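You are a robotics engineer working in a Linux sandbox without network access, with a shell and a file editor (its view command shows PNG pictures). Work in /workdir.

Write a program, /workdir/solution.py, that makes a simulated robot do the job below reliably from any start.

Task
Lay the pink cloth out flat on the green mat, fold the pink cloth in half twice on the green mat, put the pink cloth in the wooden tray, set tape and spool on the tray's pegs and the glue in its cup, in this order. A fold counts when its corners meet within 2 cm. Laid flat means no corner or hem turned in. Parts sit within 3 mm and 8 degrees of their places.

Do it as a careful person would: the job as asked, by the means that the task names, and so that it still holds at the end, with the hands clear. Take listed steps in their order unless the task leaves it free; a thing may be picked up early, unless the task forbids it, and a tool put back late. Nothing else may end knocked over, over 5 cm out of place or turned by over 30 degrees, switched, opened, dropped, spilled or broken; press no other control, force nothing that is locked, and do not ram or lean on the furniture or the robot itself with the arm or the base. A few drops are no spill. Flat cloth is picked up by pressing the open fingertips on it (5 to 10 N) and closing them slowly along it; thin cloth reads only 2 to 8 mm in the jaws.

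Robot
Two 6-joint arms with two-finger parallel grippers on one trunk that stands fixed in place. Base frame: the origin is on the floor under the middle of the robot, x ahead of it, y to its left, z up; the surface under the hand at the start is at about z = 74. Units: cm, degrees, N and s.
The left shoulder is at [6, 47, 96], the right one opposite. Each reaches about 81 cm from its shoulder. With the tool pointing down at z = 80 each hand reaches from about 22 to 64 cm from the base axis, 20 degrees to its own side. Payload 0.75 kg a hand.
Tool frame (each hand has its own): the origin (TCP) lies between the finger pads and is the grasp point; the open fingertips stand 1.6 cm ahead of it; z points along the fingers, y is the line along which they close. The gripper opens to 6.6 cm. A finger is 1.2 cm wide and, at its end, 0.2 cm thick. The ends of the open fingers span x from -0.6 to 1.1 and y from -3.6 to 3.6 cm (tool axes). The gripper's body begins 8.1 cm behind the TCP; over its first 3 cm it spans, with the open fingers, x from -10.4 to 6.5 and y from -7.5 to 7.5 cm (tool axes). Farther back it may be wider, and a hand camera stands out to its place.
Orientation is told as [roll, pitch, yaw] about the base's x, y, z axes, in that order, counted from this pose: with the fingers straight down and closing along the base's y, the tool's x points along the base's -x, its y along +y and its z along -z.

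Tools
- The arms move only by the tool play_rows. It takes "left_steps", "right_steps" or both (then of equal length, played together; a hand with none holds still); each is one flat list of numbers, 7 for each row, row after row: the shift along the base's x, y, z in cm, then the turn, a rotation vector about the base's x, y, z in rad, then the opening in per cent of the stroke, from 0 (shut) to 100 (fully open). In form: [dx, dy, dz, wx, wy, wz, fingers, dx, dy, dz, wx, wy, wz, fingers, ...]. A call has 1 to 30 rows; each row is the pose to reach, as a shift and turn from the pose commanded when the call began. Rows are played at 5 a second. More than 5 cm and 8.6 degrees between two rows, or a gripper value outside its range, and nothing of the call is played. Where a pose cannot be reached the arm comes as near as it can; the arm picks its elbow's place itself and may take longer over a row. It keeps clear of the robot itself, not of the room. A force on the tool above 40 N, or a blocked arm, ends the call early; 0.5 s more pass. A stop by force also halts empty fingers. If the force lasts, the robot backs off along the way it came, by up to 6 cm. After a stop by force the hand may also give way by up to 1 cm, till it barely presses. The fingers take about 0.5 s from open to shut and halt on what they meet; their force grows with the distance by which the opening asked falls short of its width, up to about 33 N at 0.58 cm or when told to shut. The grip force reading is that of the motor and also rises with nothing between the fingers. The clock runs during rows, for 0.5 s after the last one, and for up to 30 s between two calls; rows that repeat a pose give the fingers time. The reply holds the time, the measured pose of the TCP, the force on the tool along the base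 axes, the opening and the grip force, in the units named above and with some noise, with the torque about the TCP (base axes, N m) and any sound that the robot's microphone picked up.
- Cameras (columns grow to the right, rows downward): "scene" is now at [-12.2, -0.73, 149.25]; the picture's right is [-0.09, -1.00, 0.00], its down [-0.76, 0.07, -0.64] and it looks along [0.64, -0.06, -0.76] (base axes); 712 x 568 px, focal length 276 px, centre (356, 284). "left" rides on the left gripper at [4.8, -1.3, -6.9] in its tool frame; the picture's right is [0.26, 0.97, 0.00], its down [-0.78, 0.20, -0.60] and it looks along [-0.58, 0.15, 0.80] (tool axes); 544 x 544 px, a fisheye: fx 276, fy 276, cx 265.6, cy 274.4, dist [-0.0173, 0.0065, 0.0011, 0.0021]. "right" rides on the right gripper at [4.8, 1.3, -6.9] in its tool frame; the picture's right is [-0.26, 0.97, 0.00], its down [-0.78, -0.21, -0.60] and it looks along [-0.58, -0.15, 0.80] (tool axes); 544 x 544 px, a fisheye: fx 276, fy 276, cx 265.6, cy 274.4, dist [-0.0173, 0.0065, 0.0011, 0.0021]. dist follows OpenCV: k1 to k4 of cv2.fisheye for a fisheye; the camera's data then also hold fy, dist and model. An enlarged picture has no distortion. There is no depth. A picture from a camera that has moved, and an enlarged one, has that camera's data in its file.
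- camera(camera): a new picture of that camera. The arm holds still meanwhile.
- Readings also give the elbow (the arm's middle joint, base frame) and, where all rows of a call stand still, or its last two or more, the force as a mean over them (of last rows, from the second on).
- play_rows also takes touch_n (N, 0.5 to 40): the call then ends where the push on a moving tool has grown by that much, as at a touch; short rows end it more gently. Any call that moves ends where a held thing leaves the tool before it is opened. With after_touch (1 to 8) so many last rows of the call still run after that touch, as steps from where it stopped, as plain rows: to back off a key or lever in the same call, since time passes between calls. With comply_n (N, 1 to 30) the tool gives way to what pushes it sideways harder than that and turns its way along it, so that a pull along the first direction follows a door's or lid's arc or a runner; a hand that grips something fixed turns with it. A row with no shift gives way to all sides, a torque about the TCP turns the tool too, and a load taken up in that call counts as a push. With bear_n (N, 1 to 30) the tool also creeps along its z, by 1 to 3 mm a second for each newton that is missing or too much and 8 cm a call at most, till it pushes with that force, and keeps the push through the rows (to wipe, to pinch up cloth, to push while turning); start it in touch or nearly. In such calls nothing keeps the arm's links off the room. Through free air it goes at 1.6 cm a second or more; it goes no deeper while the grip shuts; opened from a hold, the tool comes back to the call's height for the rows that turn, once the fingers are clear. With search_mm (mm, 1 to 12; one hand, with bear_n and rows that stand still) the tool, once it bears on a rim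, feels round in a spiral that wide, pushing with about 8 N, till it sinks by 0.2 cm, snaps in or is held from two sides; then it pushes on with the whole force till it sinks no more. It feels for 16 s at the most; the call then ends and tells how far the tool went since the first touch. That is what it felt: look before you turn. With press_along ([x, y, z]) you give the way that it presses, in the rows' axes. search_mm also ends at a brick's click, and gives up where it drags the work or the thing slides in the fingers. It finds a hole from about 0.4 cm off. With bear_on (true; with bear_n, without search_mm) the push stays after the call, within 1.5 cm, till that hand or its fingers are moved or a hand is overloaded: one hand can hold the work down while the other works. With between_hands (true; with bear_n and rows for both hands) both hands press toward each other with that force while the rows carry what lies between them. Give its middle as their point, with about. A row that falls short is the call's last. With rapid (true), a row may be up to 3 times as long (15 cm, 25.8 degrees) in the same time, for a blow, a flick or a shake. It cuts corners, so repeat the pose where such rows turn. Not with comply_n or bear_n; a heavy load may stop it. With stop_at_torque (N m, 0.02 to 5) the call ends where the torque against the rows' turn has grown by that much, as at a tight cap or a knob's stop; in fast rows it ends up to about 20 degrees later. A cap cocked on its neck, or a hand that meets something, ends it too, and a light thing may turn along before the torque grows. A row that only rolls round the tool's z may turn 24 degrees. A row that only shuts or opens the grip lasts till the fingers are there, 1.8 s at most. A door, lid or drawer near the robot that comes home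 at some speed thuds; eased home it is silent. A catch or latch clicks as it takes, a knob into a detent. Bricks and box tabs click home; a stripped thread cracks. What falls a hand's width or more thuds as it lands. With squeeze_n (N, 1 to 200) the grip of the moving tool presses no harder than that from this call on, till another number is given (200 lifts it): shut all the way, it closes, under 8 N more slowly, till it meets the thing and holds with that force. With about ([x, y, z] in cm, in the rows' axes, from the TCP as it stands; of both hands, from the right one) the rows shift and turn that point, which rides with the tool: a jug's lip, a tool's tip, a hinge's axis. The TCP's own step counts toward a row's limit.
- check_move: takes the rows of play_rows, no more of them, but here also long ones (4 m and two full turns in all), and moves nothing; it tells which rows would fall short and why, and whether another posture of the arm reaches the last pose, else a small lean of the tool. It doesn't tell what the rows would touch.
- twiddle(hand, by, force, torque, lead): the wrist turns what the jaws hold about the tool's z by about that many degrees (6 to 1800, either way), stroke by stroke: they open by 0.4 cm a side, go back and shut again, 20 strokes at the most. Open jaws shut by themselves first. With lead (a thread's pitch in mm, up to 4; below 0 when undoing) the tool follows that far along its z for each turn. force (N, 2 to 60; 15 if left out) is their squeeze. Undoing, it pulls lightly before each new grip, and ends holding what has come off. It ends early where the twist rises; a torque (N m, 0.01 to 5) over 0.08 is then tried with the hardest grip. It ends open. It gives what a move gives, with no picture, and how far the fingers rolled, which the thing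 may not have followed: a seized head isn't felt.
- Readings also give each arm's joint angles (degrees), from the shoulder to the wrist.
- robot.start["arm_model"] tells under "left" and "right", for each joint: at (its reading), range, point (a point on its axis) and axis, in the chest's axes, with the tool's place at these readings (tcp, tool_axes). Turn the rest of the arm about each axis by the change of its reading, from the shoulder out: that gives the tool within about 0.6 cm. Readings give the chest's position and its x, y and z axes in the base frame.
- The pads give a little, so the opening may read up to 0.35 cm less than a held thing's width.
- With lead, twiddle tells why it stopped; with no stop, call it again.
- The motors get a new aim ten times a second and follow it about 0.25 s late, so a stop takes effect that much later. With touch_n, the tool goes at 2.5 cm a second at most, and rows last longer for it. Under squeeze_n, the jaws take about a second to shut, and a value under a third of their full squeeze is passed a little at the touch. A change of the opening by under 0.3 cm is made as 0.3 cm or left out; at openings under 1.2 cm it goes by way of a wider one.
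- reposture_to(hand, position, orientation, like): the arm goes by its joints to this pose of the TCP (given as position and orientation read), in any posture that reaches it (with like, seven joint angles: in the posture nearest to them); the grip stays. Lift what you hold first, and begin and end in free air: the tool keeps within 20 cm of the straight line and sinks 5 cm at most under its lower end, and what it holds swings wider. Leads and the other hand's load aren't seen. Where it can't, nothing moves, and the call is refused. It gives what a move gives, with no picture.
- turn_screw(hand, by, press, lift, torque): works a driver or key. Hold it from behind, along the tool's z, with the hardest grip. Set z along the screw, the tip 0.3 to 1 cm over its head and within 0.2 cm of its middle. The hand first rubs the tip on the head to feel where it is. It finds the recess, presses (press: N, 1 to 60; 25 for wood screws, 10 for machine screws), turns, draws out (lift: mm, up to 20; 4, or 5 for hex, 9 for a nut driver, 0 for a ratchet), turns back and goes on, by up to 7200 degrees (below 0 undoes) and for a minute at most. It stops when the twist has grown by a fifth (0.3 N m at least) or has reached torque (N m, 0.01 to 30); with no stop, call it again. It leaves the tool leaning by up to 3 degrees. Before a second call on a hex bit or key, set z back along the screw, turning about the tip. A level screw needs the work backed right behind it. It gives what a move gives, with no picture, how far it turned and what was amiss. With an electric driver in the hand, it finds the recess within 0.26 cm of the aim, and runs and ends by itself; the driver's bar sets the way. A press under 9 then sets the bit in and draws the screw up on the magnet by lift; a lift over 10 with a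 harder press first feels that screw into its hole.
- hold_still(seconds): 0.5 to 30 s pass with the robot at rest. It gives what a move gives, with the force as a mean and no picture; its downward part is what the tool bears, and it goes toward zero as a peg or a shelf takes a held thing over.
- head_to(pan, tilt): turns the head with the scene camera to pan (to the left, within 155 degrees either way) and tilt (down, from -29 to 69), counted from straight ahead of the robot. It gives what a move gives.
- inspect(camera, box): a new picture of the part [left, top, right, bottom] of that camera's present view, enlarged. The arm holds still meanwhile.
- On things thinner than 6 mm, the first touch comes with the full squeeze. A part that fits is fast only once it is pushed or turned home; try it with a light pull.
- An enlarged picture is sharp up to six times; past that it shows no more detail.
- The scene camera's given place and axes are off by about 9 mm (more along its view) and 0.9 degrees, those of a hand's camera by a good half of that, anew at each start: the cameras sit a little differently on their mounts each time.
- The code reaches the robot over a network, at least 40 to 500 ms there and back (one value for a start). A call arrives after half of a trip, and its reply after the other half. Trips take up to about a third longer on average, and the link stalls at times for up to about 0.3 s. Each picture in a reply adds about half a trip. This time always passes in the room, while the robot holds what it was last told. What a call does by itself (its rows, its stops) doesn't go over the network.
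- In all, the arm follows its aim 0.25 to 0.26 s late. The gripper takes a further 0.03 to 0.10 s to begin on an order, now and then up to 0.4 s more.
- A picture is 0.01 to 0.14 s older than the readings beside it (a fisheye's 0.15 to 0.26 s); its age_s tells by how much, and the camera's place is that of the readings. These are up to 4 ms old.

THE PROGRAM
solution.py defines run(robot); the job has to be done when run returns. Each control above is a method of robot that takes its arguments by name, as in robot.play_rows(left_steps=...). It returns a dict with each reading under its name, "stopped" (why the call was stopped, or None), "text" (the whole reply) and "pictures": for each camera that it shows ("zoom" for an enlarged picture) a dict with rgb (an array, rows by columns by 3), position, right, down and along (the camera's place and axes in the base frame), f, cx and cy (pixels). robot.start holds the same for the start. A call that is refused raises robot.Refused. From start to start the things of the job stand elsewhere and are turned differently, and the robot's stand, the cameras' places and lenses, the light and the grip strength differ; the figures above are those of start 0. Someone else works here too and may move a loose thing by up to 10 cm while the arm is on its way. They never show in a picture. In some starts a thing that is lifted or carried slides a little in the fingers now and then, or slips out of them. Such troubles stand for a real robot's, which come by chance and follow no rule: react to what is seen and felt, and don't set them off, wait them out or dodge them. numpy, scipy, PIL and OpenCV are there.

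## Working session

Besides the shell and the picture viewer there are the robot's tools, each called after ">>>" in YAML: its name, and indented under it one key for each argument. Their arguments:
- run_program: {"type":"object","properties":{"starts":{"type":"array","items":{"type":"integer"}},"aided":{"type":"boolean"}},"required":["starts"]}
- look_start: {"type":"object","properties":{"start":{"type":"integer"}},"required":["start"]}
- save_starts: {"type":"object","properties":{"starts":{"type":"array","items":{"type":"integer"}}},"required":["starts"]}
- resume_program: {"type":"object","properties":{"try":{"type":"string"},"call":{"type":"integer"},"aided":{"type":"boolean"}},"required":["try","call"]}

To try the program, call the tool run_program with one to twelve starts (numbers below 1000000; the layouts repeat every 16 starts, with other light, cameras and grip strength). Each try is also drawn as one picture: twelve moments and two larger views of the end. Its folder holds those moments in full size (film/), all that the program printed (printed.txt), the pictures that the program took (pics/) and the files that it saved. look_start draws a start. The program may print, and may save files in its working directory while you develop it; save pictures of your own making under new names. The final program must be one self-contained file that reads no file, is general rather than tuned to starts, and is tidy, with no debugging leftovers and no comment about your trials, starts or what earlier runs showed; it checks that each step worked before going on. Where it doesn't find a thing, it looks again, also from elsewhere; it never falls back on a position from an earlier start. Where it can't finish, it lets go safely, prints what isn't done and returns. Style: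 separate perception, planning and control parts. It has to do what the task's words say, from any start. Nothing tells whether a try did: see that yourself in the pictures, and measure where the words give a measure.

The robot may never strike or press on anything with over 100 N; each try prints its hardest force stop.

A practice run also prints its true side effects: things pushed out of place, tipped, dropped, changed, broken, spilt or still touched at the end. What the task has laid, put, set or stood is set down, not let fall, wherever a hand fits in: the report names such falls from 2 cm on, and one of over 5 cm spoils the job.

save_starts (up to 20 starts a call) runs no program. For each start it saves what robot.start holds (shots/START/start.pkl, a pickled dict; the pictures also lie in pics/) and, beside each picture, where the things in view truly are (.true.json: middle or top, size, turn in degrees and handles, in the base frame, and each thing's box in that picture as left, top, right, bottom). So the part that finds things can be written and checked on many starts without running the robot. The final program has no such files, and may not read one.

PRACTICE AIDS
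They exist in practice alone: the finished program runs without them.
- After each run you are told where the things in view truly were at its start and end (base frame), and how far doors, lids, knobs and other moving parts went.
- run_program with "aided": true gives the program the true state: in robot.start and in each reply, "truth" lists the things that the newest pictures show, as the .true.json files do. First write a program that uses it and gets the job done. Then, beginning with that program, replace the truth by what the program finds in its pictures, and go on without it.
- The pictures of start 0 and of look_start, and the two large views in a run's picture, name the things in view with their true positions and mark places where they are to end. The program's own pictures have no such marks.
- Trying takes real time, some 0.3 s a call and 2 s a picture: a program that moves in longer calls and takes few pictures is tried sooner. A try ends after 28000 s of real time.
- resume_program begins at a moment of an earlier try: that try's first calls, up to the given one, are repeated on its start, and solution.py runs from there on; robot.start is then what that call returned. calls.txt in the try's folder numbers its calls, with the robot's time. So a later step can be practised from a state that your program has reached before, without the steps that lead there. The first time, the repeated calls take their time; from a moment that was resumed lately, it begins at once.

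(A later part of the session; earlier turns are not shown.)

```bash
cd /workdir; cat src/40_arm.py src/50_plan.py
```

```text
# ======================================================================== arm model

class Place(NamedTuple):
    """Where a hand is to be: its fingertips, its front's heading, and the fingers' tilt to the front and left."""
    p: np.ndarray
    heading: float
    tilt: float = 0.0
    roll: float = 0.0

    def moved(self, shift):
        return self._replace(p=self.p + shift)

    def at_height(self, z):
        return self._replace(p=at(self.p, z))


class Arm:
    """Kinematics of one arm, and the errors of its readings as learnt from views of the mat."""

    # Joint zeros (6), give under gravity (3), base shift (3), camera shift (3) and turn (3).
    USUAL = np.r_[np.radians([0, 1.0, -1.2, 0, 0, 0, -0.6, 1.9, 0.0]), np.zeros(9)]
    SPREAD = np.r_[np.radians([1.5, 1, 1, 4, 3, 4, 0.3, 0.4, 0.3]), 1.5, 1.5, 0.3, 0.7, 0.7, 0.9,
                   np.radians([0.4, 0.4, 0.4])]
    FRICTION = np.radians([0.22, 0.68, 0.52, 0.3, 0.42, 0.28])
    WRIST_REACH = 58.3
    MOST_SPIN = 145.0

    def __init__(self, side, start):
        model = start["arm_model"][side]
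        points = np.array(model["point"], float)
        self.shoulder = np.array(start["chest position"], float) + points[1]
        self.upper, self.fore = norm(points[3] - points[1]), norm(points[5] - points[3])
        self.hand = norm(np.array(model["tcp"]) - points[5])
        self.side = side
        p, R = self.read_pose(start)
        camera = View(start["pictures"][side])
        self.mount_p, self.mount_R = R.T @ (camera.p - p), R.T @ camera.R
        self.errors = self.USUAL.copy()
        self.sightings, self.tip_rays = [], []

    def read_pose(self, reply):
        return (np.array(reply[self.side + "_position"], float),
                turn("xyz", reply[self.side + "_orientation"]) @ TOOL_DOWN)

    def forward(self, q):
        q = np.asarray(q, float)
        waist, upper, fore = q[..., 0], q[..., 1], q[..., 1] + q[..., 2]
        R = (Rotation.from_euler("ZY", np.stack([waist, fore], -1))
             * Rotation.from_euler("ZYZ", q[..., 3:])).as_matrix()
        out = self.upper * np.sin(upper) + self.fore * np.sin(fore)
        rise = self.upper * np.cos(upper) + self.fore * np.cos(fore)
        wrist = self.shoulder + np.stack([out * np.cos(waist), out * np.sin(waist), rise], -1)
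        return wrist + self.hand * R[..., 2], R

    def inverse(self, p, R):
        wrist = p - self.hand * R[:, 2] - self.shoulder
        a, b = self.upper, self.fore
        d = min(norm(wrist), a + b - 0.3)
        waist = math.atan2(wrist[1], wrist[0])
        upper = math.atan2(norm(wrist[:2]), wrist[2]) - math.acos((a * a + d * d - b * b) / (2 * a * d))
        elbow = math.pi - math.acos((a * a + b * b - d * d) / (2 * a * b))
        forearm = Rotation.from_euler("ZY", [waist, upper + elbow])
        return np.r_[waist, upper, elbow, (forearm.inv() * Rotation.from_matrix(R)).as_euler("ZYZ")]

    def deviation(self, q, errors):
        """True minus read joint angles."""
        fore = q[..., 1] + q[..., 2]
        hand = 8.0 * np.sin(fore + q[..., 4])
        elbow = self.fore * np.sin(fore) + hand
        shoulder = self.upper * np.sin(q[..., 1]) + elbow
        zero = np.zeros_like(hand)
        give = np.stack([zero, errors[6] * shoulder, errors[7] * elbow, zero, errors[8] * hand, zero], -1)
        return errors[:6] + give / 50.0

    def true_pose(self, q, errors=None):
        errors = self.errors if errors is None else errors
        p, R = self.forward(q + self.deviation(q, errors))
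        return p + errors[9:12], R

    def camera_pose(self, q, errors):
        p, R = self.true_pose(q, errors)
        return p + R @ (self.mount_p + errors[12:15]), R @ turn_by(errors[15:]) @ self.mount_R

    def joints_for(self, place):
        """The joint readings at which the hand truly is at this place."""
        R = self.rotation(place)
        q = self.inverse(place.p - R @ TIPS - self.errors[9:12], R)
        return q - self.deviation(q, self.errors)

    def joints_at(self, view):
        R = view.R @ self.mount_R.T
        return self.inverse(view.p - R @ self.mount_p, R)

    def corrected(self, view):
        return view.posed(*self.camera_pose(self.joints_at(view), self.errors))

    def learn_fingertips(self, view):
        in_tool = view.posed(self.mount_p, self.mount_R)
        self.tip_rays.append(in_tool.rays(find_fingertips(in_tool)))

    def learn(self, view, located):
        """Take in one picture whose true camera pose is known, and fit the errors anew."""
        self.sightings.append((self.joints_at(view), located.p, located.R))
        q, places, axes = (np.array(column) for column in zip(*self.sightings))
        tips = np.array([[TIP_CORNER_X, sign * STROKE / 2, TIP_AHEAD] for sign in (-1, 1)])
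        rays = np.median(self.tip_rays, 0) if self.tip_rays else np.zeros((2, 3))

        def misfit(x):
            errors = self.USUAL + x * self.SPREAD
            p, R = self.camera_pose(q, errors)
            tip_miss = np.cross(rays @ turn_by(errors[15:]).T, tips - self.mount_p - errors[12:15])
            return np.r_[(p - places).ravel() / 0.06, turn_vector(R @ axes.transpose(0, 2, 1)).ravel() / 0.002,
                         tip_miss.ravel() / 0.03, x]

        start = (self.errors - self.USUAL) / self.SPREAD
        self.errors = self.USUAL + least_squares(misfit, start, loss="soft_l1", f_scale=3.0).x * self.SPREAD

    def azimuth(self, p):
        return bearing(np.asarray(p[:2]) - self.shoulder[:2])

    def spin(self, p, heading):
        return wrap(heading - self.azimuth(p))

    def track(self, start, end, turning, count):
        """Joint readings along a straight way on which the hand turns by this much against the arm."""
        places = []
        for u in np.linspace(0.0, 1.0, count):
            p = start.p + u * (end.p - start.p)
            heading = self.azimuth(p) + self.spin(start.p, start.heading) + u * turning
            places.append(Place(p, heading, *(start[2:] + u * np.subtract(end[2:], start[2:]))))
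        return np.unwrap([self.joints_for(place) for place in places], axis=0)

    def way_round(self, start, end):
        """The turn from one heading to another that keeps the last joint within its range."""
        short = wrap(self.spin(end.p, end.heading) - self.spin(start.p, start.heading))
        last = self.track(start, end, short, 5)[-1, 5]
        return short if abs(last) <= math.pi else short + math.copysign(360.0, last)

    def allowed(self, place):
        """The place with the nearest heading that the wrist's last joint can take."""
        spin = np.clip(self.spin(place.p, place.heading), -self.MOST_SPIN, self.MOST_SPIN)
        return place._replace(heading=self.azimuth(place.p) + spin)

    def upright(self, place):
        """The place with the fingers turned straight down, and its heading kept as far as the last joint allows."""
        last = math.degrees(self.joints_for(place)[5])
        spin = wrap(self.spin(place.p, place.heading) + last) - last
        return Place(place.p, self.azimuth(place.p) + np.clip(spin, -self.MOST_SPIN, self.MOST_SPIN))

    def overreach(self, p, fingers):
        """How far the wrist would be beyond its reach with the fingers pointing this way."""
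        wrist = p - (self.hand + TIP_AHEAD) * fingers - self.errors[9:12]
        return np.linalg.norm(wrist - self.shoulder, axis=-1) - self.WRIST_REACH

    def rotation(self, place):
        """The tool's axes at a place, leaning outward by as much as the reach demands."""
        R = turn("ZYX", [place.heading, -place.tilt, place.roll]) @ TOOL_DOWN
        if self.overreach(place.p, R[:, 2]) <= 0:
            return R
        axis = at(toward(self.azimuth(place.p) - 90.0), 0.0)
        leans = turn_by(np.radians(np.arange(0.0, 85.0, 0.5))[:, None] * axis) @ R
        beyond = np.maximum(self.overreach(place.p, leans[:, :, 2]), 0.0)
        return leans[beyond.argmin()]

    def can_take(self, *places):
        """Whether the hand can go through these places with its wrist well within reach and range."""
        if self.overreach(places[0].p, turn("ZYX", [places[0].heading, -places[0].tilt, places[0].roll]) @ -UP) > 1.5:
            return False
        twist, bend, spin = np.degrees(np.unwrap([self.joints_for(place)[3:] for place in places], axis=0)).T
        return max(abs(twist)) < 110.0 and 14.0 < min(bend) and max(bend) < 120.0 and max(abs(spin)) < 168.0

    def level_tilt(self, p, heading):
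        """The least tilt that reaches p with both fingertips equally high, or None."""
        for tilt in sorted(range(-34, 45, 2), key=abs):
            if self.overreach(p, turn("ZY", [heading, -tilt]) @ -UP) <= -0.2:
                return float(tilt)
        return None


# ======================================================================== planning: cloth

PINCH_WIDTH = 6.2
ARCH_WIDTH = 2.4                 # the fingers close to this to raise an arch
BLADE_WIDTH = 4.2                # their opening while one of them slips under it
ARCH_BERTH = 5.5                 # from a corner to the arch
ARCH_INSET = 2.2                 # from the edge to the fingertips that raise it
PINCH_BERTH = 8.0                # a pinch that is nearer to a corner may leave it curled
BITE = 2.4                       # from the edge to the fingertips that hold it
TAIL = 2.0                       # from the corner, along the edge, to fingertips that hold it by its faces
LOOSE_TAIL = 3.0                 # the same at the corner of a flap, which may be curled
ASKEW_TAIL = 7.0                 # the same where a diagonal is to be missed, so that the other corners hang apart
LEAN = 45.0
SKIM = 0.35                      # how high over the floor a sliding finger is told to be


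class Nook(NamedTuple):
    """A corner of the cloth and one of its two edges: the way along that edge, and the way inward from it."""
    xy: np.ndarray
    along: np.ndarray
    inward: np.ndarray

    def point(self, along, depth):
        return self.xy + along * self.along + depth * self.inward


def nook_at(outline, corner, way, distance):
    """The edge that leaves a corner counter-clockwise (1) or clockwise (-1), as it runs at about this distance."""
    edge = np.roll(outline.points, -np.linalg.norm(outline.points - corner.xy, axis=1).argmin(), 0)[::way]
    lengths = np.linalg.norm(edge - corner.xy, axis=1)
    near, far = (edge[np.argmax(lengths > distance + k * PINCH_WIDTH / 2)] for k in (-1, 1))
    along = unit(far - near)
    return Nook(near + along * ((corner.xy - near) @ along), along, toward(bearing(along) + way * 90.0))


def near_nook(sheet, side):
    """The near corner of a rectangle on this hand's side, with its side edge."""
    near, far, edge = (1, 0, 0) if side == "left" else (2, 3, 2)
    return Nook(sheet.corners[near], unit(sheet.corners[far] - sheet.corners[near]), sheet.inwards[edge])


def standing_on(xy, heading, tilt):
    """The place at which the fingertips' lowest edge touches the mat at this point."""
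    edge = turn("ZY", [heading, -tilt]) @ TOOL_DOWN @ [0.55 * np.clip(tilt / 6.0, -1.0, 1.0), 0.0, 0.0]
    return Place(at(xy, MAT_Z) - edge, heading, tilt)


def plan_touch(arm, xy, heading):
    """The most upright place with both fingertips on the mat about this point, or None if it is out of reach."""
    tilt = arm.level_tilt(at(xy, MAT_Z + 3.0), heading)
    if tilt is None or abs(arm.spin(xy, heading)) > Arm.MOST_SPIN:
        return None
    return standing_on(xy, heading, tilt)


class Blade(NamedTuple):
    """A hand that is rolled over to one side, so that its lower finger can slide under the cloth."""
    arm: Arm
    heading: float
    roll: float

    def place(self, xy, height, width):
        """The hand's place with its lower fingertip this high over a point of the mat."""
        place = Place(at(xy, MAT_Z + height), self.heading, 0.0, self.roll)
        R = self.arm.rotation(place)
        return place.moved(R[:, 1] * np.sign(R[2, 1]) * width / 2 + 0.6 * abs(R[2, 0]) * UP)


def blade_toward(arm, way, roll):
    """The blade whose fingers point along this bearing."""
    return Blade(arm, way - math.copysign(90.0, roll), roll)


class Stroke(NamedTuple):
    """The way on which a blade's lower finger crosses the cloth's edge at this point, along a floor at this level."""
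    blade: Blade
    edge: np.ndarray
    inward: np.ndarray
    floor: float

    def slant(self):
        """Pushing straight out from its shoulder the arm would dig the finger in, so the way goes more across."""
        off = wrap(bearing(self.inward) - self.blade.arm.azimuth(self.edge))
        return math.copysign(np.clip(85.0 - abs(off), 0.0, 38.0), off)

    def point(self, depth):
        return self.edge + depth * toward(bearing(self.inward) + self.slant()) / math.cos(math.radians(self.slant()))

    def place(self, depth, height, width):
        return self.blade.place(self.point(depth), self.floor - MAT_Z + height, width)


class Grip(NamedTuple):
    """How a hand takes the cloth: it presses its open fingertips on it at stand, and closes them.

    With no blade that is a pinch. With one it only raises an arch in the edge; the blade then slips
    under the arch and along to the corner, and holds that by its faces, which leaves no crease.
    """
    side: str
    stand: Place
    cost: float = 0.0
    nook: Nook = None
    blade: Blade = None
    tail: float = TAIL

    def costing(self, more):
        return self._replace(cost=self.cost + more)


def cheapest(grips):
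    return min(filter(None, grips), key=lambda grip: grip.cost, default=None)


def plan_pinch(room, outline, nook, distance, inset=BITE, swings=(0, 180, 20, -20, 160, -160)):
    """The pinch that closes along a nook's edge, this far from its corner, or None."""
    def fingertips(shift):
        return [nook.point(distance + k * PINCH_WIDTH / 2, shift) for k in (-1, 1)]

    def depth(shift):
        return min(inset, *map(outline.depth, fingertips(shift)))

    arm, shift = room.arm, max(np.arange(1.0, 6.0, 0.1), key=lambda s: depth(s) - 0.1 * s)
    cost = 6.0 * outline.roughness([nook.xy, *fingertips(shift)], 1.0) + 3.0 * max(1.5 - depth(shift), 0.0)
    stands = [plan_touch(arm, nook.point(distance, shift), bearing(nook.inward) + swing) for swing in swings]
    return cheapest(Grip(arm.side, stand, cost + (abs(stand.tilt) + abs(arm.spin(stand.p, stand.heading)) / 4.0
                                                  + 8.0 * rank) / 40.0, nook)
                    for rank, stand in enumerate(stands) if stand and room.hand_clearance(stand, PINCH_WIDTH) > 0.3)


def plan_bite(room, outline, nook, berth=ARCH_BERTH, tail=TAIL, either_way=False):
    """The grip on a nook's edge by its faces, or None. The hand leans to its own side, unless either way will do."""
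    arch = plan_pinch(room, outline, nook, berth, ARCH_INSET, (0, 180, 15, -15, 165, -165))
    if arch is None or outline.depth(nook.point(berth, -3.0)) > -1.5:
        return None
    tail = next((t for t in np.arange(tail, berth, 0.3) if outline.depth(nook.point(t, BITE)) > 1.3), berth)
    own = -SIGN[arch.side]
    rolls = [own * LEAN, own * (LEAN - 9.0)] + [-own * LEAN, -own * (LEAN - 9.0), own * (LEAN - 15.0)] * either_way
    for swing, roll in itertools.product((0.0, 15.0, -15.0, 30.0, -30.0), rolls):
        blade = blade_toward(room.arm, bearing(nook.inward) + swing, roll)
        mouth, corner = blade.place(nook.point(berth, -2.0), 0.1, BLADE_WIDTH), blade.place(nook.point(tail, BITE), 0.6, 1.0)
        rising = [corner.moved(9.0 * u * UP)._replace(roll=(1.0 - u) * roll) for u in (0.3, 0.6, 1.0)]
        if (room.arm.can_take(corner, *rising) and room.arm.can_take(mouth)
                and min(room.hand_clearance(place, BLADE_WIDTH) for place in (mouth, corner)) > 0.3):
            return arch._replace(blade=blade, tail=tail).costing(abs(swing) / 30.0 + (LEAN - abs(roll)) / 20.0)
    return None


def leaning_apart(grip, berth):
    """The grip for a narrow strip, where the hands must lean apart; that makes the fingertips creep inward."""
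    return grip._replace(stand=standing_on(grip.nook.point(berth, ARCH_INSET - 0.6), bearing(grip.nook.inward), 33.0))


def corner_grips(room, outline, corner, tail, cost):
    """The best grip by the faces and the best pinch on each edge of a loose corner; a pinch may catch other layers."""
    def bite(way, berth):
        grip = plan_bite(room, outline, nook_at(outline, corner, way, berth), berth, tail, either_way=True)
        return grip and grip.costing(0.2 * (berth - ARCH_BERTH))

    def pinch(way, berth):
        grip = plan_pinch(room, outline, nook_at(outline, corner, way, berth), berth)
        return grip and grip.costing(4.0 + 0.5 * (PINCH_BERTH - berth))

    grips = [cheapest(bite(way, berth) for berth in {max(ARCH_BERTH, tail), ASKEW_TAIL}) for way in (1, -1)]
    grips += [cheapest(pinch(way, berth) for berth in (PINCH_BERTH, PINCH_BERTH - 2.0)) for way in (1, -1)]
    return [grip.costing(cost + max(corner.angle - 95.0, 0.0) / 20.0) for grip in grips if grip]


def heap_grips(room, outline, preferred):
    """Grips on a heap; smooth flaps that stand out cost least, as do those in the preferred direction."""
    def cost(corner):
        offset = corner.xy - outline.middle
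        return max(corner.angle - 70.0, 0.0) / 40.0 - 0.1 * norm(offset) - 0.2 * offset @ preferred

    corners = sorted(outline.corners(150.0), key=cost)[:5] or [outline.farthest(lambda p: -p[:, 0])]
    return [grip for corner in corners for grip in corner_grips(room, outline, corner, LOOSE_TAIL, cost(corner))]


def far_tip(outline, held):
    return outline.farthest(lambda p: np.linalg.norm(p - held, axis=1))


def tip_grips(room, outline, held, tail):
    """Grips on the corners of a trail that lie farthest from where it was held."""
    tip = far_tip(outline, held)
    corners = [tip] + [corner for corner in outline.corners() if norm(corner.xy - tip.xy) > 3.0]
    shortfalls = [norm(tip.xy - held) - norm(corner.xy - held) for corner in corners]
    return [grip for corner, short in zip(corners, shortfalls) if short < 4.0
            for grip in corner_grips(room, outline, corner, tail, 0.6 * short)]


def trailing_grips(room, outline, held, other):
    """Grips on the corners of a cloth laid down from two points; best is a neighbour of the corner still held."""
    along = unit(other - held)
    deepest = np.abs(cross2(along, outline.points - held)).max()
    grips = []
    for corner in outline.corners(155.0):
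        offset = corner.xy - held
        depth, beyond = abs(cross2(along, offset)), max(norm(offset) - CLOTH, 0.0)
        if norm(offset) > 17.0 and depth > 0.6 * deepest:
            cost = 0.2 * (offset @ along) + 0.6 * (deepest - depth) + 1.2 * beyond
            grips += corner_grips(room, outline, corner, ASKEW_TAIL if beyond > 2.0 else LOOSE_TAIL, cost)
    return grips


def open_ends(outline):
    """The hems that are likely to be whole ends, each with the bearing that it faces.

    The far end is where the hands let go last; unless the cloth is nearly open, its edge is a crease.
    """
    ends = [(wrap(bearing(hem.second.xy - hem.first.xy) - 90.0), hem) for hem in find_hems(outline) if hem.doubt < 11.0]
    return [(facing, hem) for facing, hem in ends if abs(facing) > 60.0 or outline.area > 0.85 * CLOTH ** 2]


def end_grips(rooms, outline):
    """The best pair of grips on the side hems at one end of the cloth, or None; the near end is preferred."""
    options = []
    for facing, hem in open_ends(outline):
        corners = [(hem.first, -1), (hem.second, 1)][::1 if abs(facing) > 60.0 else -1]
        awkward = np.interp(abs(facing), (20.0, 90.0, 160.0), (2.5, 5.0, 0.0))
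        bites, pinches = [], []
        for side, (corner, way) in zip(SIDES, corners):
            berth = max(ARCH_BERTH, 1.4 * corner.cut + 3.3)
            bites.append(plan_bite(rooms[side], outline, nook_at(outline, corner, way, berth), berth))
            berth = max(PINCH_BERTH, berth)
            pinches.append(plan_pinch(rooms[side], outline, nook_at(outline, corner, way, berth), berth))
        options += [(hem.doubt + awkward + extra + sum(grip.cost for grip in grips), grips)
                    for extra, grips in ((0.0, bites), (6.0, pinches))
                    if all(grips) and norm(grips[0].stand.p - grips[1].stand.p) > 20.5]
    return min(options, key=lambda option: option[0])[1] if options else None


def room_on_mat(mat, handy, half_size):
    """The middle, nearest to a handy point, for a thing that is to lie well within the mat."""
    room = MAT_HALF - 2.5 - np.asarray(half_size)
    return mat.to_base(np.clip(mat.to_local(handy), -room, room))


def sideways_place(side, p, heading, phase):
    """A hand that leans to its own side, and is turned about its fingers by phase, its top going forward."""
    R = turn("ZYX", [heading, 0.0, -SIGN[side] * LEAN]) @ TOOL_DOWN @ turn("z", -SIGN[side] * phase)
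    heading, pitch, roll = Rotation.from_matrix(R @ TOOL_DOWN).as_euler("ZYX", degrees=True)
    return Place(p, heading, -pitch, roll)
```

```bash
cd /workdir; cat src/60_control.py src/70_spread.py
```

```text
# ======================================================================== control

class Rig:
    """Moves the hands in true coordinates and takes calibrated pictures."""

    def __init__(self, robot):
        self.robot, self.reply = robot, robot.start
        self.arms = {side: Arm(side, robot.start) for side in SIDES}
        self.lag = {side: np.zeros(6) for side in SIDES}
        self.opening = {side: STROKE for side in SIDES}
        self.empty = {side: 0.0 for side in SIDES}
        self.aim = {}
        for side, arm in self.arms.items():
            p, R = arm.read_pose(robot.start)
            self.aim[side] = Place(p + R @ TIPS, bearing(-R[:, 0]))
        self.scene = View(robot.start["pictures"]["scene"])
        self.mat = self.tray = None
        self.standing = {}

    # ---- readings

    def joints(self, side):
        arm = self.arms[side]
        return arm.inverse(*arm.read_pose(self.reply))

    def pose(self, side):
        return self.arms[side].true_pose(self.joints(side))

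    def place(self, side):
        return self.aim[side]._replace(p=self.tips(side))

    def tips(self, side):
        p, R = self.pose(side)
        return p + R @ TIPS

    def width(self, side):
        return self.reply[side + "_width"]

    # ---- pictures

    def scene_view(self, points):
        """An enlarged picture of the scene camera that shows these points."""
        pixels = self.scene.pixels(points)
        size = np.array(self.scene.rgb.shape[1::-1])
        box = np.r_[np.clip(pixels.min(0), 0, size - 20), np.clip(pixels.max(0), 20, size)]
        reply = self.robot.inspect(camera="scene", box=[int(v) for v in box])
        return View(reply["pictures"]["zoom"]).posed(self.scene.p, self.scene.R)

    def table_view(self, centre, half, height=5.0):
        half = np.broadcast_to(half, 2)
        return self.scene_view([at(centre[:2] + half * [i, j], z) for i in (-1, 1) for j in (-1, 1)
                                for z in (TABLE_Z, TABLE_Z + height)])

    def hand_view(self, side, learn=False):
        """A hand camera's picture; with learn, the mat in it also refines the arm's model."""
        arm = self.arms[side]
        view = View(self.robot.camera(camera=side)["pictures"][side])
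        if learn:
            guess = arm.corrected(view)
            located = locate_on_mat(guess, self.mat)
            if located and (len(arm.sightings) < 3 or norm(located.p - guess.p) < 1.0):
                if len(arm.tip_rays) < 5 and self.width(side) > STROKE - 0.1:
                    arm.learn_fingertips(view)
                arm.learn(view, located)
        return arm.corrected(view)

    def survey(self):
        """Finds the tray, to the right of the mat, and the feet of the parts; the right hand is to be parked."""
        centre = self.mat.to_base([0.0, -38.0])
        for half in ((28.0, 30.0), (36.0, 42.0)):
            view = self.table_view(centre, half, 10.0)
            tray = find_tray(view, centre)
            if tray is not None:
                break
            self.go("right", self.rest_place("right").moved([-6.0, -14.0, 6.0]))
        else:
            raise Trouble("the tray is not in view")
        self.tray, self.standing = tray, {}
        for part in PARTS:
            self.spot(view, part, tray.to_base([-14.0, 0.0]), 32.0)

    def spot(self, view, part, centre, half):
        """Notes where a part stands, if this view shows it on the table, the mat or the tray."""
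        foot = find_part(view, part, centre, half)
        if foot is None or self.level_at(foot) != TABLE_Z:
            foot = find_part(view, part, centre, half, TRAY_Z) if foot is None else foot
            foot = None if foot is None else find_part(view, part, foot, 2.0, self.level_at(foot))
        if foot is not None:
            self.standing[part] = foot

    def level_at(self, xy):
        x, y = self.tray.to_local(xy)
        if TRAY_NEAR - 1.0 < x < TRAY_HALF and abs(y) < TRAY_HALF + 1.0:
            return TRAY_Z
        return MAT_Z if np.abs(self.mat.to_local(xy)).max() < MAT_HALF else TABLE_Z

    def room(self, side):
        return Room(self.arms[side], self.tray, self.standing, self.tips(OTHER[side]))

    # ---- motion

    def _leg(self, starts, ends, speed):
        """Joint readings for the rows of one straight leg, the same number for each hand."""
        turns = {s: self.arms[s].way_round(starts[s], ends[s]) for s in ends}
        size = max(max(norm(ends[s].p - starts[s].p), abs(turns[s]) / 3,
                       norm(np.subtract(ends[s][2:], starts[s][2:])) / 3) for s in ends)
        count = 2 + int(size / 1.5)
        tracks, effort = {}, np.full(count - 1, 1e-6)
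        for side, end in ends.items():
            tracks[side] = self.arms[side].track(starts[side], end, turns[side], count)
            p, R = self.arms[side].forward(tracks[side])
            angles = np.linalg.norm(turn_vector(R[1:] @ R[:-1].transpose(0, 2, 1)), axis=1)
            effort = np.max([effort, np.linalg.norm(np.diff(p, axis=0), axis=1) / speed, np.degrees(angles) / 6.8], 0)
        run = np.r_[0.0, np.cumsum(effort)]
        marks = np.linspace(0.0, run[-1], math.ceil(run[-1]) + 1)
        return {s: np.array([np.interp(marks, run, joint) for joint in t.T]).T for s, t in tracks.items()}

    def _commands(self, side, track):
        """Commanded joints for a track, led ahead of it by each joint's friction band."""
        now = self.joints(side)
        fade = np.clip(1.0 - np.arange(len(track)) / min(len(track) - 1, 6), 0.0, 1.0)[:, None]
        track = track + fade * (now - track[0])
        lags, anchor = [self.lag[side]], now.copy()
        for q in track[1:]:
            moves = np.abs(q - anchor) > 0.001
            lags.append(np.where(moves, np.sign(q - anchor) * Arm.FRICTION, lags[-1]))
            anchor[moves] = q[moves]
        self.lag[side] = lags[-1]
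        return track + np.array(lags)

    def follow(self, paths, speed=3.6, settle=0, opening=None, may_stop=False, **options):
        """Moves one or both hands through lists of places; speed is in cm a row."""
        starts, legs = {side: self.place(side) for side in paths}, []
        for ends in zip(*paths.values()):
            ends = dict(zip(paths, ends))
            legs.append(self._leg(starts, ends, speed))
            starts = ends
        poses = {}
        for side in paths:
            track = np.vstack([legs[0][side][:1]] + [leg[side][1:] for leg in legs])
            poses[side] = self._commands(side, track)
            self.aim[side] = starts[side]
            if opening is not None:
                self.opening[side] = opening
        while self._too_long(poses).any():
            gaps = np.nonzero(self._too_long(poses))[0]
            poses = {s: np.insert(q, gaps + 1, (q[gaps] + q[gaps + 1]) / 2, 0) for s, q in poses.items()}
        poses = {s: self.arms[s].forward(np.vstack([q] + [q[-1:]] * settle)) for s, q in poses.items()}
        count = len(next(iter(poses.values()))[0]) - 1
        bounds = np.linspace(0, count, math.ceil(count / 30) + 1).round().astype(int)
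        for first, last in zip(bounds[:-1], bounds[1:]):
            rows = {side: np.c_[p[first + 1:last + 1] - p[first], turn_vector(R[first + 1:last + 1] @ R[first].T),
                                np.full(last - first, self.opening[side])] for side, (p, R) in poses.items()}
            stopped = self.play(rows, **options)
            if stopped:
                for side in paths:
                    self.lag[side] = np.zeros(6)
                    self.aim[side] = self.place(side)._replace(heading=bearing(self.pose(side)[1][:, 1]) - 90.0)
                if may_stop:
                    return stopped
                raise Trouble(stopped)
        return None

    def _too_long(self, commands):
        long = False
        for side, q in commands.items():
            p, R = self.arms[side].forward(q)
            turns = np.linalg.norm(turn_vector(R[1:] @ R[:-1].transpose(0, 2, 1)), axis=1)
            long = long | (np.linalg.norm(np.diff(p, axis=0), axis=1) > 4.9) | (np.degrees(turns) > 8.4)
        return long

    def play(self, rows, **options):
        """Plays rows whose last column is the opening in cm; returns why it stopped, if it did."""
        scale = [1, 1, 1, 1, 1, 1, 100.0 / STROKE]
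        steps = {side + "_steps": [round(float(v), 5) for v in (np.asarray(r) * scale).ravel()]
                 for side, r in rows.items()}
        self.reply = self.robot.play_rows(**steps, **options)
        return self.reply["stopped"]

    def go(self, side, *places, **options):
        return self.follow({side: places}, **options)

    def reach(self, side, place, tolerance, tries=3, speed=2.0):
        """Goes to a place and corrects until the hand is there."""
        for _ in range(tries):
            if norm(self.tips(side) - place.p) < tolerance:
                break
            self.go(side, place, settle=1, speed=speed)

    def home_in(self, places, tolerance, slack=0.0):
        """Comes down to places the same way each time, so that the joints' friction repeats, till they are met.

        Up to slack is borne in other directions than that in which the fingers close.
        """
        def is_met(side, place):
            miss = self.tips(side) - place.p
            return abs(miss[:2] @ toward(place.heading + 90.0)) < tolerance and norm(miss) < max(tolerance, slack)

        for _ in range(4):
            backs = {side: at(0.8 * toward(self.arms[side].azimuth(p.p) + 140.0), 1.1) for side, p in places.items()}
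            self.follow({side: [p.moved(backs[side])._replace(roll=p.roll + 1.5), p] for side, p in places.items()},
                        speed=0.7, settle=1)
            places = {side: place for side, place in places.items() if not is_met(side, place)}
            if not places:
                break

    def sink(self, side, depth, **options):
        """Goes slowly straight down, with no allowance for joints that turn round."""
        depths = np.linspace(0.0, depth, 2 + int(depth / 0.2))[1:]
        return self.play({side: [[0, 0, -d, 0, 0, 0, self.opening[side]] for d in depths]}, **options)

    def fingers(self, sides, *openings, **options):
        """Works the fingers through these openings while the hands stand still."""
        for side in sides:
            self.opening[side] = openings[-1]
        return self.play({side: [[0, 0, 0, 0, 0, 0, w] for w in openings] for side in sides}, **options)

    def rest_place(self, side):
        p = at(self.arms[side].shoulder[:2] + 27.0 * toward(-SIGN[side] * 8.0), 102.0)
        return Place(p, self.arms[side].azimuth(p))

    def way_up(self, side, z):
        """Places that lift a hand to at least this height, and then to where it can turn clear of the other one."""
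        start, away = self.place(side), (self.tips(side) - self.tips(OTHER[side]))[:2]
        top = self.arms[side].upright(start).at_height(max(start.p[2], z))
        return [start.at_height(min(start.p[2] + 4.0, top.p[2])), top.moved(at(unit(away) * np.clip(27.0 - norm(away), 0.0, 8.0), 0.0))]

    def park(self, *sides):
        """Lifts open hands and takes them out of the scene camera's way."""
        paths = {side: self.way_up(side, 86.0) + [self.rest_place(side)] for side in sides
                 if norm(self.tips(side) - self.rest_place(side).p) > 2.0}
        if paths:
            self.follow(paths, may_stop=True)
        for side in paths:
            twist, bend = self.reply[side + "_joint angles"][4:6]
            if abs(twist) > 60.0 or bend < 20.0 or norm(self.tips(side) - self.rest_place(side).p) > 5.0:
                self.untangle(side)

    def untangle(self, side):
        """Brings an arm that has stuck, or whose wrist has turned over, to its rest place in its usual posture."""
        rest = self.rest_place(side)
        self.go(side, self.place(side).at_height(max(self.tips(side)[2], 97.0)), may_stop=True)
        self.reply = self.robot.reposture_to(hand=side, position=[float(v) for v in rest.p + TIP_AHEAD * UP],
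                                             orientation=[0.0, 0.0, rest.heading],
                                             like=list(self.robot.start[side + "_joint angles"]))
        self.lag[side], self.aim[side] = np.zeros(6), rest

    def gather(self, sides, opening):
        """Presses the open fingertips on the table and closes them slowly along it."""
        width = self.opening[sides[0]]
        closing = np.linspace(width, opening, 1 + math.ceil((width - opening) / 0.9))
        if self.fingers(sides, *[width] * 11, *closing, opening, opening, bear_n=6.0, press_along=DOWNWARD):
            self.fingers(sides, opening, opening)

    def shut(self, *sides):
        if self.fingers(sides, 0.0):
            self.fingers(sides, 0.0)

    def holds(self, side):
        return self.opening[side] == 0.0 and self.width(side) > self.empty[side] + 0.105

    def let_go_safely(self):
        """Lowers what the hands hold until it is borne, opens them and takes them away."""
        try:
            for side in SIDES:
                if self.holds(side):
                    self.go(side, self.place(side).at_height(TABLE_Z + 1.5), speed=1.0, touch_n=8.0, may_stop=True)
            self.fingers(SIDES, STROKE)
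            self.park(*SIDES)
        except (Trouble, self.robot.Refused) as trouble:
            print("could not take the hands away:", trouble)

    # ---- calibration

    def calibrate(self):
        """Ties the scene camera and both arms to the mat, whose lines give true poses."""
        self.follow({side: [self.rest_place(side)] for side in SIDES}, opening=0.0, settle=3)
        self.empty = {side: self.width(side) for side in SIDES}
        self.scene = View(self.robot.camera(camera="scene")["pictures"]["scene"])
        mat = find_mat(self.scene)
        if mat is None:
            raise Trouble("the mat is not in view")
        view = self.table_view(mat.origin, MAT_HALF + 4.0, 0.0)
        mat = find_mat(view) or mat
        fit = fit_grid(view, mat.yaw, rough=False)
        if fit is not None:
            R, phase, height = fit
            view = view.posed(at(view.p, MAT_Z + height), turn("z", mat.yaw) @ R)
            mat = mat._replace(origin=(find_mat(view) or mat).origin)
            mat = mat._replace(origin=mat.to_base(wrap(mat.to_local(view.p) - phase, 2.0)))
            self.scene = self.scene.posed(view.p, view.R)
        self.mat = mat
        near = ((-15, 16, 86, 0), (-14, 17, 82, 55), (6, 17, 83, -10), (-3, 15, 79, -45), (-3, 4, 84, -35))
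        turns = {"left": (0, 1, 2, 3, 4), "right": (4, 3, 2, 1, 0)}
        for step in range(len(near)):
            paths = {}
            for side in SIDES:
                x, y, z, spin = near[turns[side][step]]
                p = at(mat.to_base([x, SIGN[side] * y]), z)
                paths[side] = [Place(p, self.arms[side].azimuth(p) + SIGN[side] * spin)]
            self.follow(paths, opening=STROKE, settle=2)
< truncated lines 303-360 >
...ig, depth, strokes = self.rig, BITE + 0.3, {}
        for grip in grips:
            edge = grip.nook.point((rig.tips(grip.side)[:2] - grip.nook.xy) @ grip.nook.along, 0.3)
            strokes[grip.side] = Stroke(grip.blade, edge, grip.nook.inward, rig.level_at(edge))
        rig.follow({side: [rig.place(side).moved(4.0 * UP), stroke.place(-3.0, 5.0, 0.0)._replace(roll=stroke.blade.roll / 5)]
                    for side, stroke in strokes.items()}, speed=1.5, opening=ARCH_WIDTH)
        self.slide_in(strokes, BLADE_WIDTH)
        rig.follow({side: [stroke.place(depth - 0.6, 0.5, BLADE_WIDTH)] for side, stroke in strokes.items()}, speed=0.8)
        for grip in grips:
            corner, floor = grip.nook.point(grip.tail, depth), strokes[grip.side].floor - MAT_Z
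            rig.go(grip.side, grip.blade.place(corner, floor + 0.6, BLADE_WIDTH), speed=0.8, settle=1)
            rig.go(grip.side, *[grip.blade.place(corner, floor + 0.8, width) for width in (2.0, 1.0)], opening=2.0, speed=0.8)
            rig.shut(grip.side)

    def slide_in(self, strokes, width):
        """The lower fingers come down before the edge and cross it along the floor; if one catches, a little higher."""
        def paths(*steps):
            return {side: [stroke.place(depth, height, width) for depth, height in steps] for side, stroke in strokes.items()}

        rig = self.rig
        rig.follow(paths((-3.5, 2.5), (-2.0, 0.8)), opening=width, speed=2.0, settle=2)
        if rig.follow(paths((-1.4, SKIM), (0.7, SKIM)), speed=0.5, touch_n=22.0, may_stop=True):
            rig.follow({side: [rig.place(side).moved(0.6 * UP), *path] for side, path in paths((0.7, SKIM + 0.3)).items()},
                       speed=0.5)

    def slide_round(self, outline, places):
        """Shut fingertips press lightly on the cloth and slide it; places tells where they are from 0 to 1 of the way."""
        rig, pressing = self.rig, dict(bear_n=2.0, press_along=DOWNWARD)
        self.hover(outline, places(0.0), 0.0)
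        rig.follow({side: [place.moved(1.1 * UP)] for side, place in places(0.0).items()}, speed=1.2, settle=1)
        rig.fingers(SIDES, *[0.0] * 9, **pressing)
        steps = [places(u) for u in np.linspace(0.0, 1.0, 7)[1:]]
        rig.follow({side: [step[side].at_height(rig.tips(side)[2]) for step in steps] for side in SIDES}, speed=1.3, **pressing)
        rig.park(*SIDES)

    def lift(self, sides, height):
        """Lifts hands that have just shut on the cloth; tells whether they all hold it."""
        rig = self.rig
        rig.follow({side: [rig.place(side).moved(height * UP)] for side in sides}, speed=1.5, may_stop=True)
        return all(rig.holds(side) for side in sides)

    def release(self, *sides, park=True, gap=1.4):
        """Opens the fingers; those of a hand that is rolled over open only by a gap, and are drawn out backward."""
        rig = self.rig
        rolled = [side for side in sides if abs(rig.aim[side].roll) > 20.0]
        for group, opening in (([side for side in sides if side not in rolled], PINCH_WIDTH),
                               ([side for side in rolled if rig.opening[side] < gap], gap)):
            if group:
                rig.fingers(group, opening)
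        if rolled:
            backs = {side: -unit(rig.pose(side)[1][:2, 2]) for side in rolled}
            rig.follow({side: [rig.place(side).moved(at(d * back, z)) for d, z in ((2.0, 1.0), (4.0, 2.0), (6.0, 6.0))]
                        for side, back in backs.items()}, speed=1.2, may_stop=True)
        if park:
            rig.park(*sides)

    def put_down(self):
        """Lowers whatever the hands still hold, and lets go of it."""
        rig, held = self.rig, self.holding()
        if any(rig.tips(side)[2] > MAT_Z + 4.0 for side in held):
            rig.follow({side: [rig.place(side).at_height(MAT_Z + 3.0)._replace(tilt=0.0)] for side in held}, may_stop=True)
        self.release(*SIDES)


class Pair:
    """Two upright hands on the cloth, which move like the ends of one bar so that the cloth is never twisted.

    The bar's heading is the way that it faces with the left hand on its left. The drape is the way
    in which the cloth leaves the hands: 0 is ahead, 90 downward and 180 backward.
    """
    drape = 90.0

    def __init__(self, rig):
        self.rig = rig
        left, right = (rig.tips(side)[:2] for side in SIDES)
        self.middle, self.heading, self.span = (left + right) / 2, bearing(left - right) - 90.0, norm(left - right)
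        self.offsets = {side: rig.aim[side].heading - self.heading for side in SIDES}

    def hand_place(self, side, p, heading, drape):
        return self.rig.arms[side].allowed(Place(p, heading + self.offsets[side]))

    def places(self, middle, height, drape=90.0, heading=None):
        heading = self.heading if heading is None else heading
        return {side: self.hand_place(side, at(middle + SIGN[side] * toward(heading + 90.0) * self.span / 2, MAT_Z + height),
                                      heading, drape) for side in SIDES}

    def follow(self, *steps, **options):
        self.rig.follow({side: [step[side] for step in steps] for side in SIDES}, **options)
        if not all(self.rig.holds(side) for side in SIDES):
            raise Trouble("the cloth has slipped out")

    def hang(self, middle, height):
        """Lifts the cloth clear of the table and turns the bar square to the mat."""
        turning = wrap(self.rig.mat.yaw - self.heading)
        steps = [self.places(self.middle + u * (middle - self.middle), np.interp(u, (0, 1), (12.0, height)),
                             np.interp(u, (-0.3, 0.7), (self.drape, 90.0)), self.heading + u * turning)
                 for u in (0.1, 0.35, 0.7, 1.0)]
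        self.heading += turning
        self.follow({side: self.rig.place(side).moved(4.0 * UP) for side in SIDES}, *steps, speed=3.0, settle=1)

    def stretch(self, most):
        """Draws the hands apart until the cloth between them is taut, or this long."""
        rig = self.rig
        for side in 3 * SIDES:
            before = self.span
            if before > most - 2.0:
                self.span = max(before, min(before + 1.0, most))
                return
            rig.fingers([side], *[0.0] * 10, bear_n=2.0, press_along=[0, SIGN[side], 0])
            self.span = norm(rig.tips("left") - rig.tips("right"))
            if self.span - before < 1.2:
                self.span -= 0.5
                return


class LeaningPair(Pair):
    """Two hands that hold the corners of one end by their faces; they lean outward and turn over with the cloth."""

    def __init__(self, rig, body):
        """Body is the way along the side hems from the corners that are held."""
        super().__init__(rig)
        self.drape = 0.0 if toward(self.heading) @ body > 0 else 180.0

    def hand_place(self, side, p, heading, drape):
        return sideways_place(side, p, heading, max(drape - self.drape, -60.0))

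    def set_down(self, goal, approach):
        """Lays the held end down going forward; the approach gives how far short of the goal it is, its height and drape."""
        steps = approach + ((2.5, 5.5, 148.0), (0.5, 3.0, 160.0))
        self.follow(*[self.places(goal - short * toward(self.heading), height, drape) for short, height, drape in steps],
                    speed=1.7, settle=1)
        self.follow(self.places(goal, 1.8, 160.0), speed=1.0, settle=1)


class Spreader(ClothHands):
    """Opens the cloth out by hanging it up and laying it down as a trail, from better grips each time."""
    # The way down on which the free hem is only just dragged, so that it cannot tuck itself under.
    DESCENT = ((34.5, 32.5, 90.0), (31.0, 31.0, 90.0), (27.0, 29.0, 90.0), (21.0, 25.0, 93.0), (15.0, 20.0, 98.0),
               (9.5, 13.5, 110.0), (5.5, 8.8, 130.0))
    ONE_LAYER = 0.215            # the most that a single layer reads between the fingers

    def __init__(self, rig, folded):
        super().__init__(rig)
        self.goal = room_on_mat(rig.mat, (47.0, -2.0), CLOTH / 2)
        self.preferred = unit([1.0, 1.0]) * folded       # where a folded cloth has its open corners
        self.lays = 0            # lays from two hands since the cloth was last taken as a heap
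        self.near_misses = 0     # lays that left the cloth nearly flat
        self.heaps = 0           # times that it was taken as a heap
        self.clean = []          # the hands that hold a corner and nothing else, the latest last

    def run(self):
        """Works on the cloth until it lies flat on the mat."""
        for _ in range(40):
            try:
                sheet = Sheet(self.look(), self.rig.mat)
                if self.is_flat(sheet) and self.is_placed(sheet):
                    return
                self.work_on(sheet)
            except Trouble as trouble:
                print("spreading:", trouble)
                self.put_down()
        raise Trouble("the cloth does not lie flat")

    def is_flat(self, sheet):
        """Handling leaves creases, so that small flaws count for less after several lays."""
        return sheet.flaw_as_open() < min(0.8 + 0.15 * self.near_misses, 1.6)

    def is_placed(self, sheet):
        rig = self.rig
        return (sheet.extent < MAT_HALF - 0.3 and norm(sheet.corners.mean(0) - self.goal) < 5.0
                and all(plan_bite(rig.room(side), sheet.outline, near_nook(sheet, side)) for side in SIDES))

    def work_on(self, sheet):
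        is_open = sheet.cover > (0.45 if self.lays else 0.6) and self.lays < (10 if sheet.cover > 0.85 else 5)
        grips = is_open and end_grips({side: self.rig.room(side) for side in SIDES}, sheet.outline)
        if grips:
            self.near_misses += sheet.flaw_as_open() < 2.5
            self.lays += 1
            self.lay_from_end(sheet.outline, grips)
        else:
            self.lays, self.clean = 0, []
            self.find_diagonal(sheet.outline)
            self.find_end()
            self.lays = 1

    def take_one_of(self, sides, outline, find, first=0):
        """One of these hands takes one of the grips that find offers, the cheapest first; returns that hand."""
        for tries in range(first, first + 3):
            grips = sorted((grip for side in sides for grip in find(self.rig.room(side), outline)), key=lambda grip: grip.cost)
            if not grips:
                break
            grip = grips[tries % len(grips)]
            self.clean = [side for side in self.clean if side != grip.side and self.rig.holds(side)]
            if self.take(outline, [grip]):
                thin = self.rig.width(grip.side) < self.rig.empty[grip.side] + self.ONE_LAYER
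                self.clean += [grip.side] * bool(grip.blade and grip.tail < ASKEW_TAIL and thin)
                return grip.side
            self.release(grip.side)
            outline = self.look()
        raise Trouble("the hand found no hold")

    def trail(self, side):
        """Hangs the cloth from one hand and lays it down behind that hand; returns its outline."""
        rig, sign = self.rig, SIGN[side]
        top, low = np.array([27.0, -sign * 13.0, 123.0]), np.array([67.0, sign * 13.0, MAT_Z + 2.0])
        top, low = (Place(p, -sign * 35.0) for p in (top, low))
        upright = rig.arms[side].upright(rig.place(side)).moved(8.0 * UP)
        rig.go(side, upright, upright.at_height(max(upright.p[2], 100.0)), top, settle=3)
        rig.go(side, low.moved(at(4.0 * unit((top.p - low.p)[:2]), 1.5)), low, speed=3.0)
        outline = self.look()
        if not rig.holds(side) or outline.depth(low.p) < -12.0:
            raise Trouble("the cloth has slipped out")
        return outline

    def find_diagonal(self, outline):
        """Passes the trail's tip from hand to hand until they hold it far apart, one of them by a corner alone."""
        side = self.take_one_of(SIDES, outline, lambda room, o: heap_grips(room, o, self.preferred), self.heaps // 2)
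        self.heaps, self.preferred = self.heaps + 1, np.zeros(2)
        for trails, least in enumerate((30.0, 30.0, 27.0, 25.0, 25.0)):
            outline, held = self.trail(side), self.rig.tips(side)[:2]
            length = norm(far_tip(outline, held).xy - held)
            if length < least:
                self.release(side)
                outline = self.look()
            tail = ASKEW_TAIL if self.clean and length > CLOTH + 4.0 else LOOSE_TAIL
            side = self.take_one_of([hand for hand in SIDES if hand not in self.holding()], outline,
                                    lambda room, o: tip_grips(room, o, held, tail))
            if len(self.holding()) == 2:
                if self.clean or trails >= 2:
                    self.clean = self.clean or [side]
                    return
                self.release(OTHER[side])
        raise Trouble("the cloth stays bunched")

    def lay_roughly(self, y, most):
        """Hangs the cloth from both hands, at most this far apart, and lays it down behind them."""
        pair = Pair(self.rig)
        pair.hang(np.array([32.0, y]), CLOTH + 1.0)
        pair.stretch(most)
        pair.follow(pair.places(np.array([25.0, y]), CLOTH), settle=4)
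        pair.follow(*[pair.places(np.array([x, y]), z) for x, z in ((33.0, 30.0), (44.0, 22.0), (57.0, 8.0), (64.0, 2.0))],
                    speed=2.5)
        if pair.span < 19.0:
            raise Trouble("the hands hold the cloth too close together")

    def find_end(self):
        """Lays the cloth from both hands; one keeps its corner and the other takes a trailing one, until a whole end trails."""
        rig, keeper = self.rig, self.clean[-1]
        for lays in range(4):
            picker = OTHER[keeper]
            self.lay_roughly(0.0, CLOTH + 3.0)
            outline, held, other = self.look(), rig.tips(keeper)[:2], rig.tips(picker)[:2]
            if lays == 3 or (outline.area > 0.5 * CLOTH ** 2 and any(abs(facing) > 140.0 for facing, _ in open_ends(outline))):
                break
            self.release(picker, park=False)
            self.take_one_of([picker], outline, lambda room, o: trailing_grips(room, o, held, other))
            keeper = self.clean[-1] if self.clean else picker
        self.release(*SIDES)

    def lay_from_end(self, outline, grips):
        """Hangs the cloth from both corners of one end, and lays it down so that it is drawn smooth at the last."""
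        if not self.take(outline, grips):
            raise Trouble("a corner is not in the hand")
        if grips[0].blade is None:
            self.lay_roughly(0.0, CLOTH - 2 * BITE)
        else:
            pair, ahead = LeaningPair(self.rig, grips[0].nook.along), toward(self.rig.mat.yaw)
            end = self.goal + (CLOTH / 2 - TAIL) * ahead
            pair.hang(end - 31.0 * ahead, CLOTH + 1.5)
            pair.stretch(CLOTH - 2 * BITE)
            pair.follow(pair.places(end - 37.5 * ahead, CLOTH + 1.0), speed=2.0, settle=4)
            pair.set_down(end, self.DESCENT)
        self.release(*SIDES)
```

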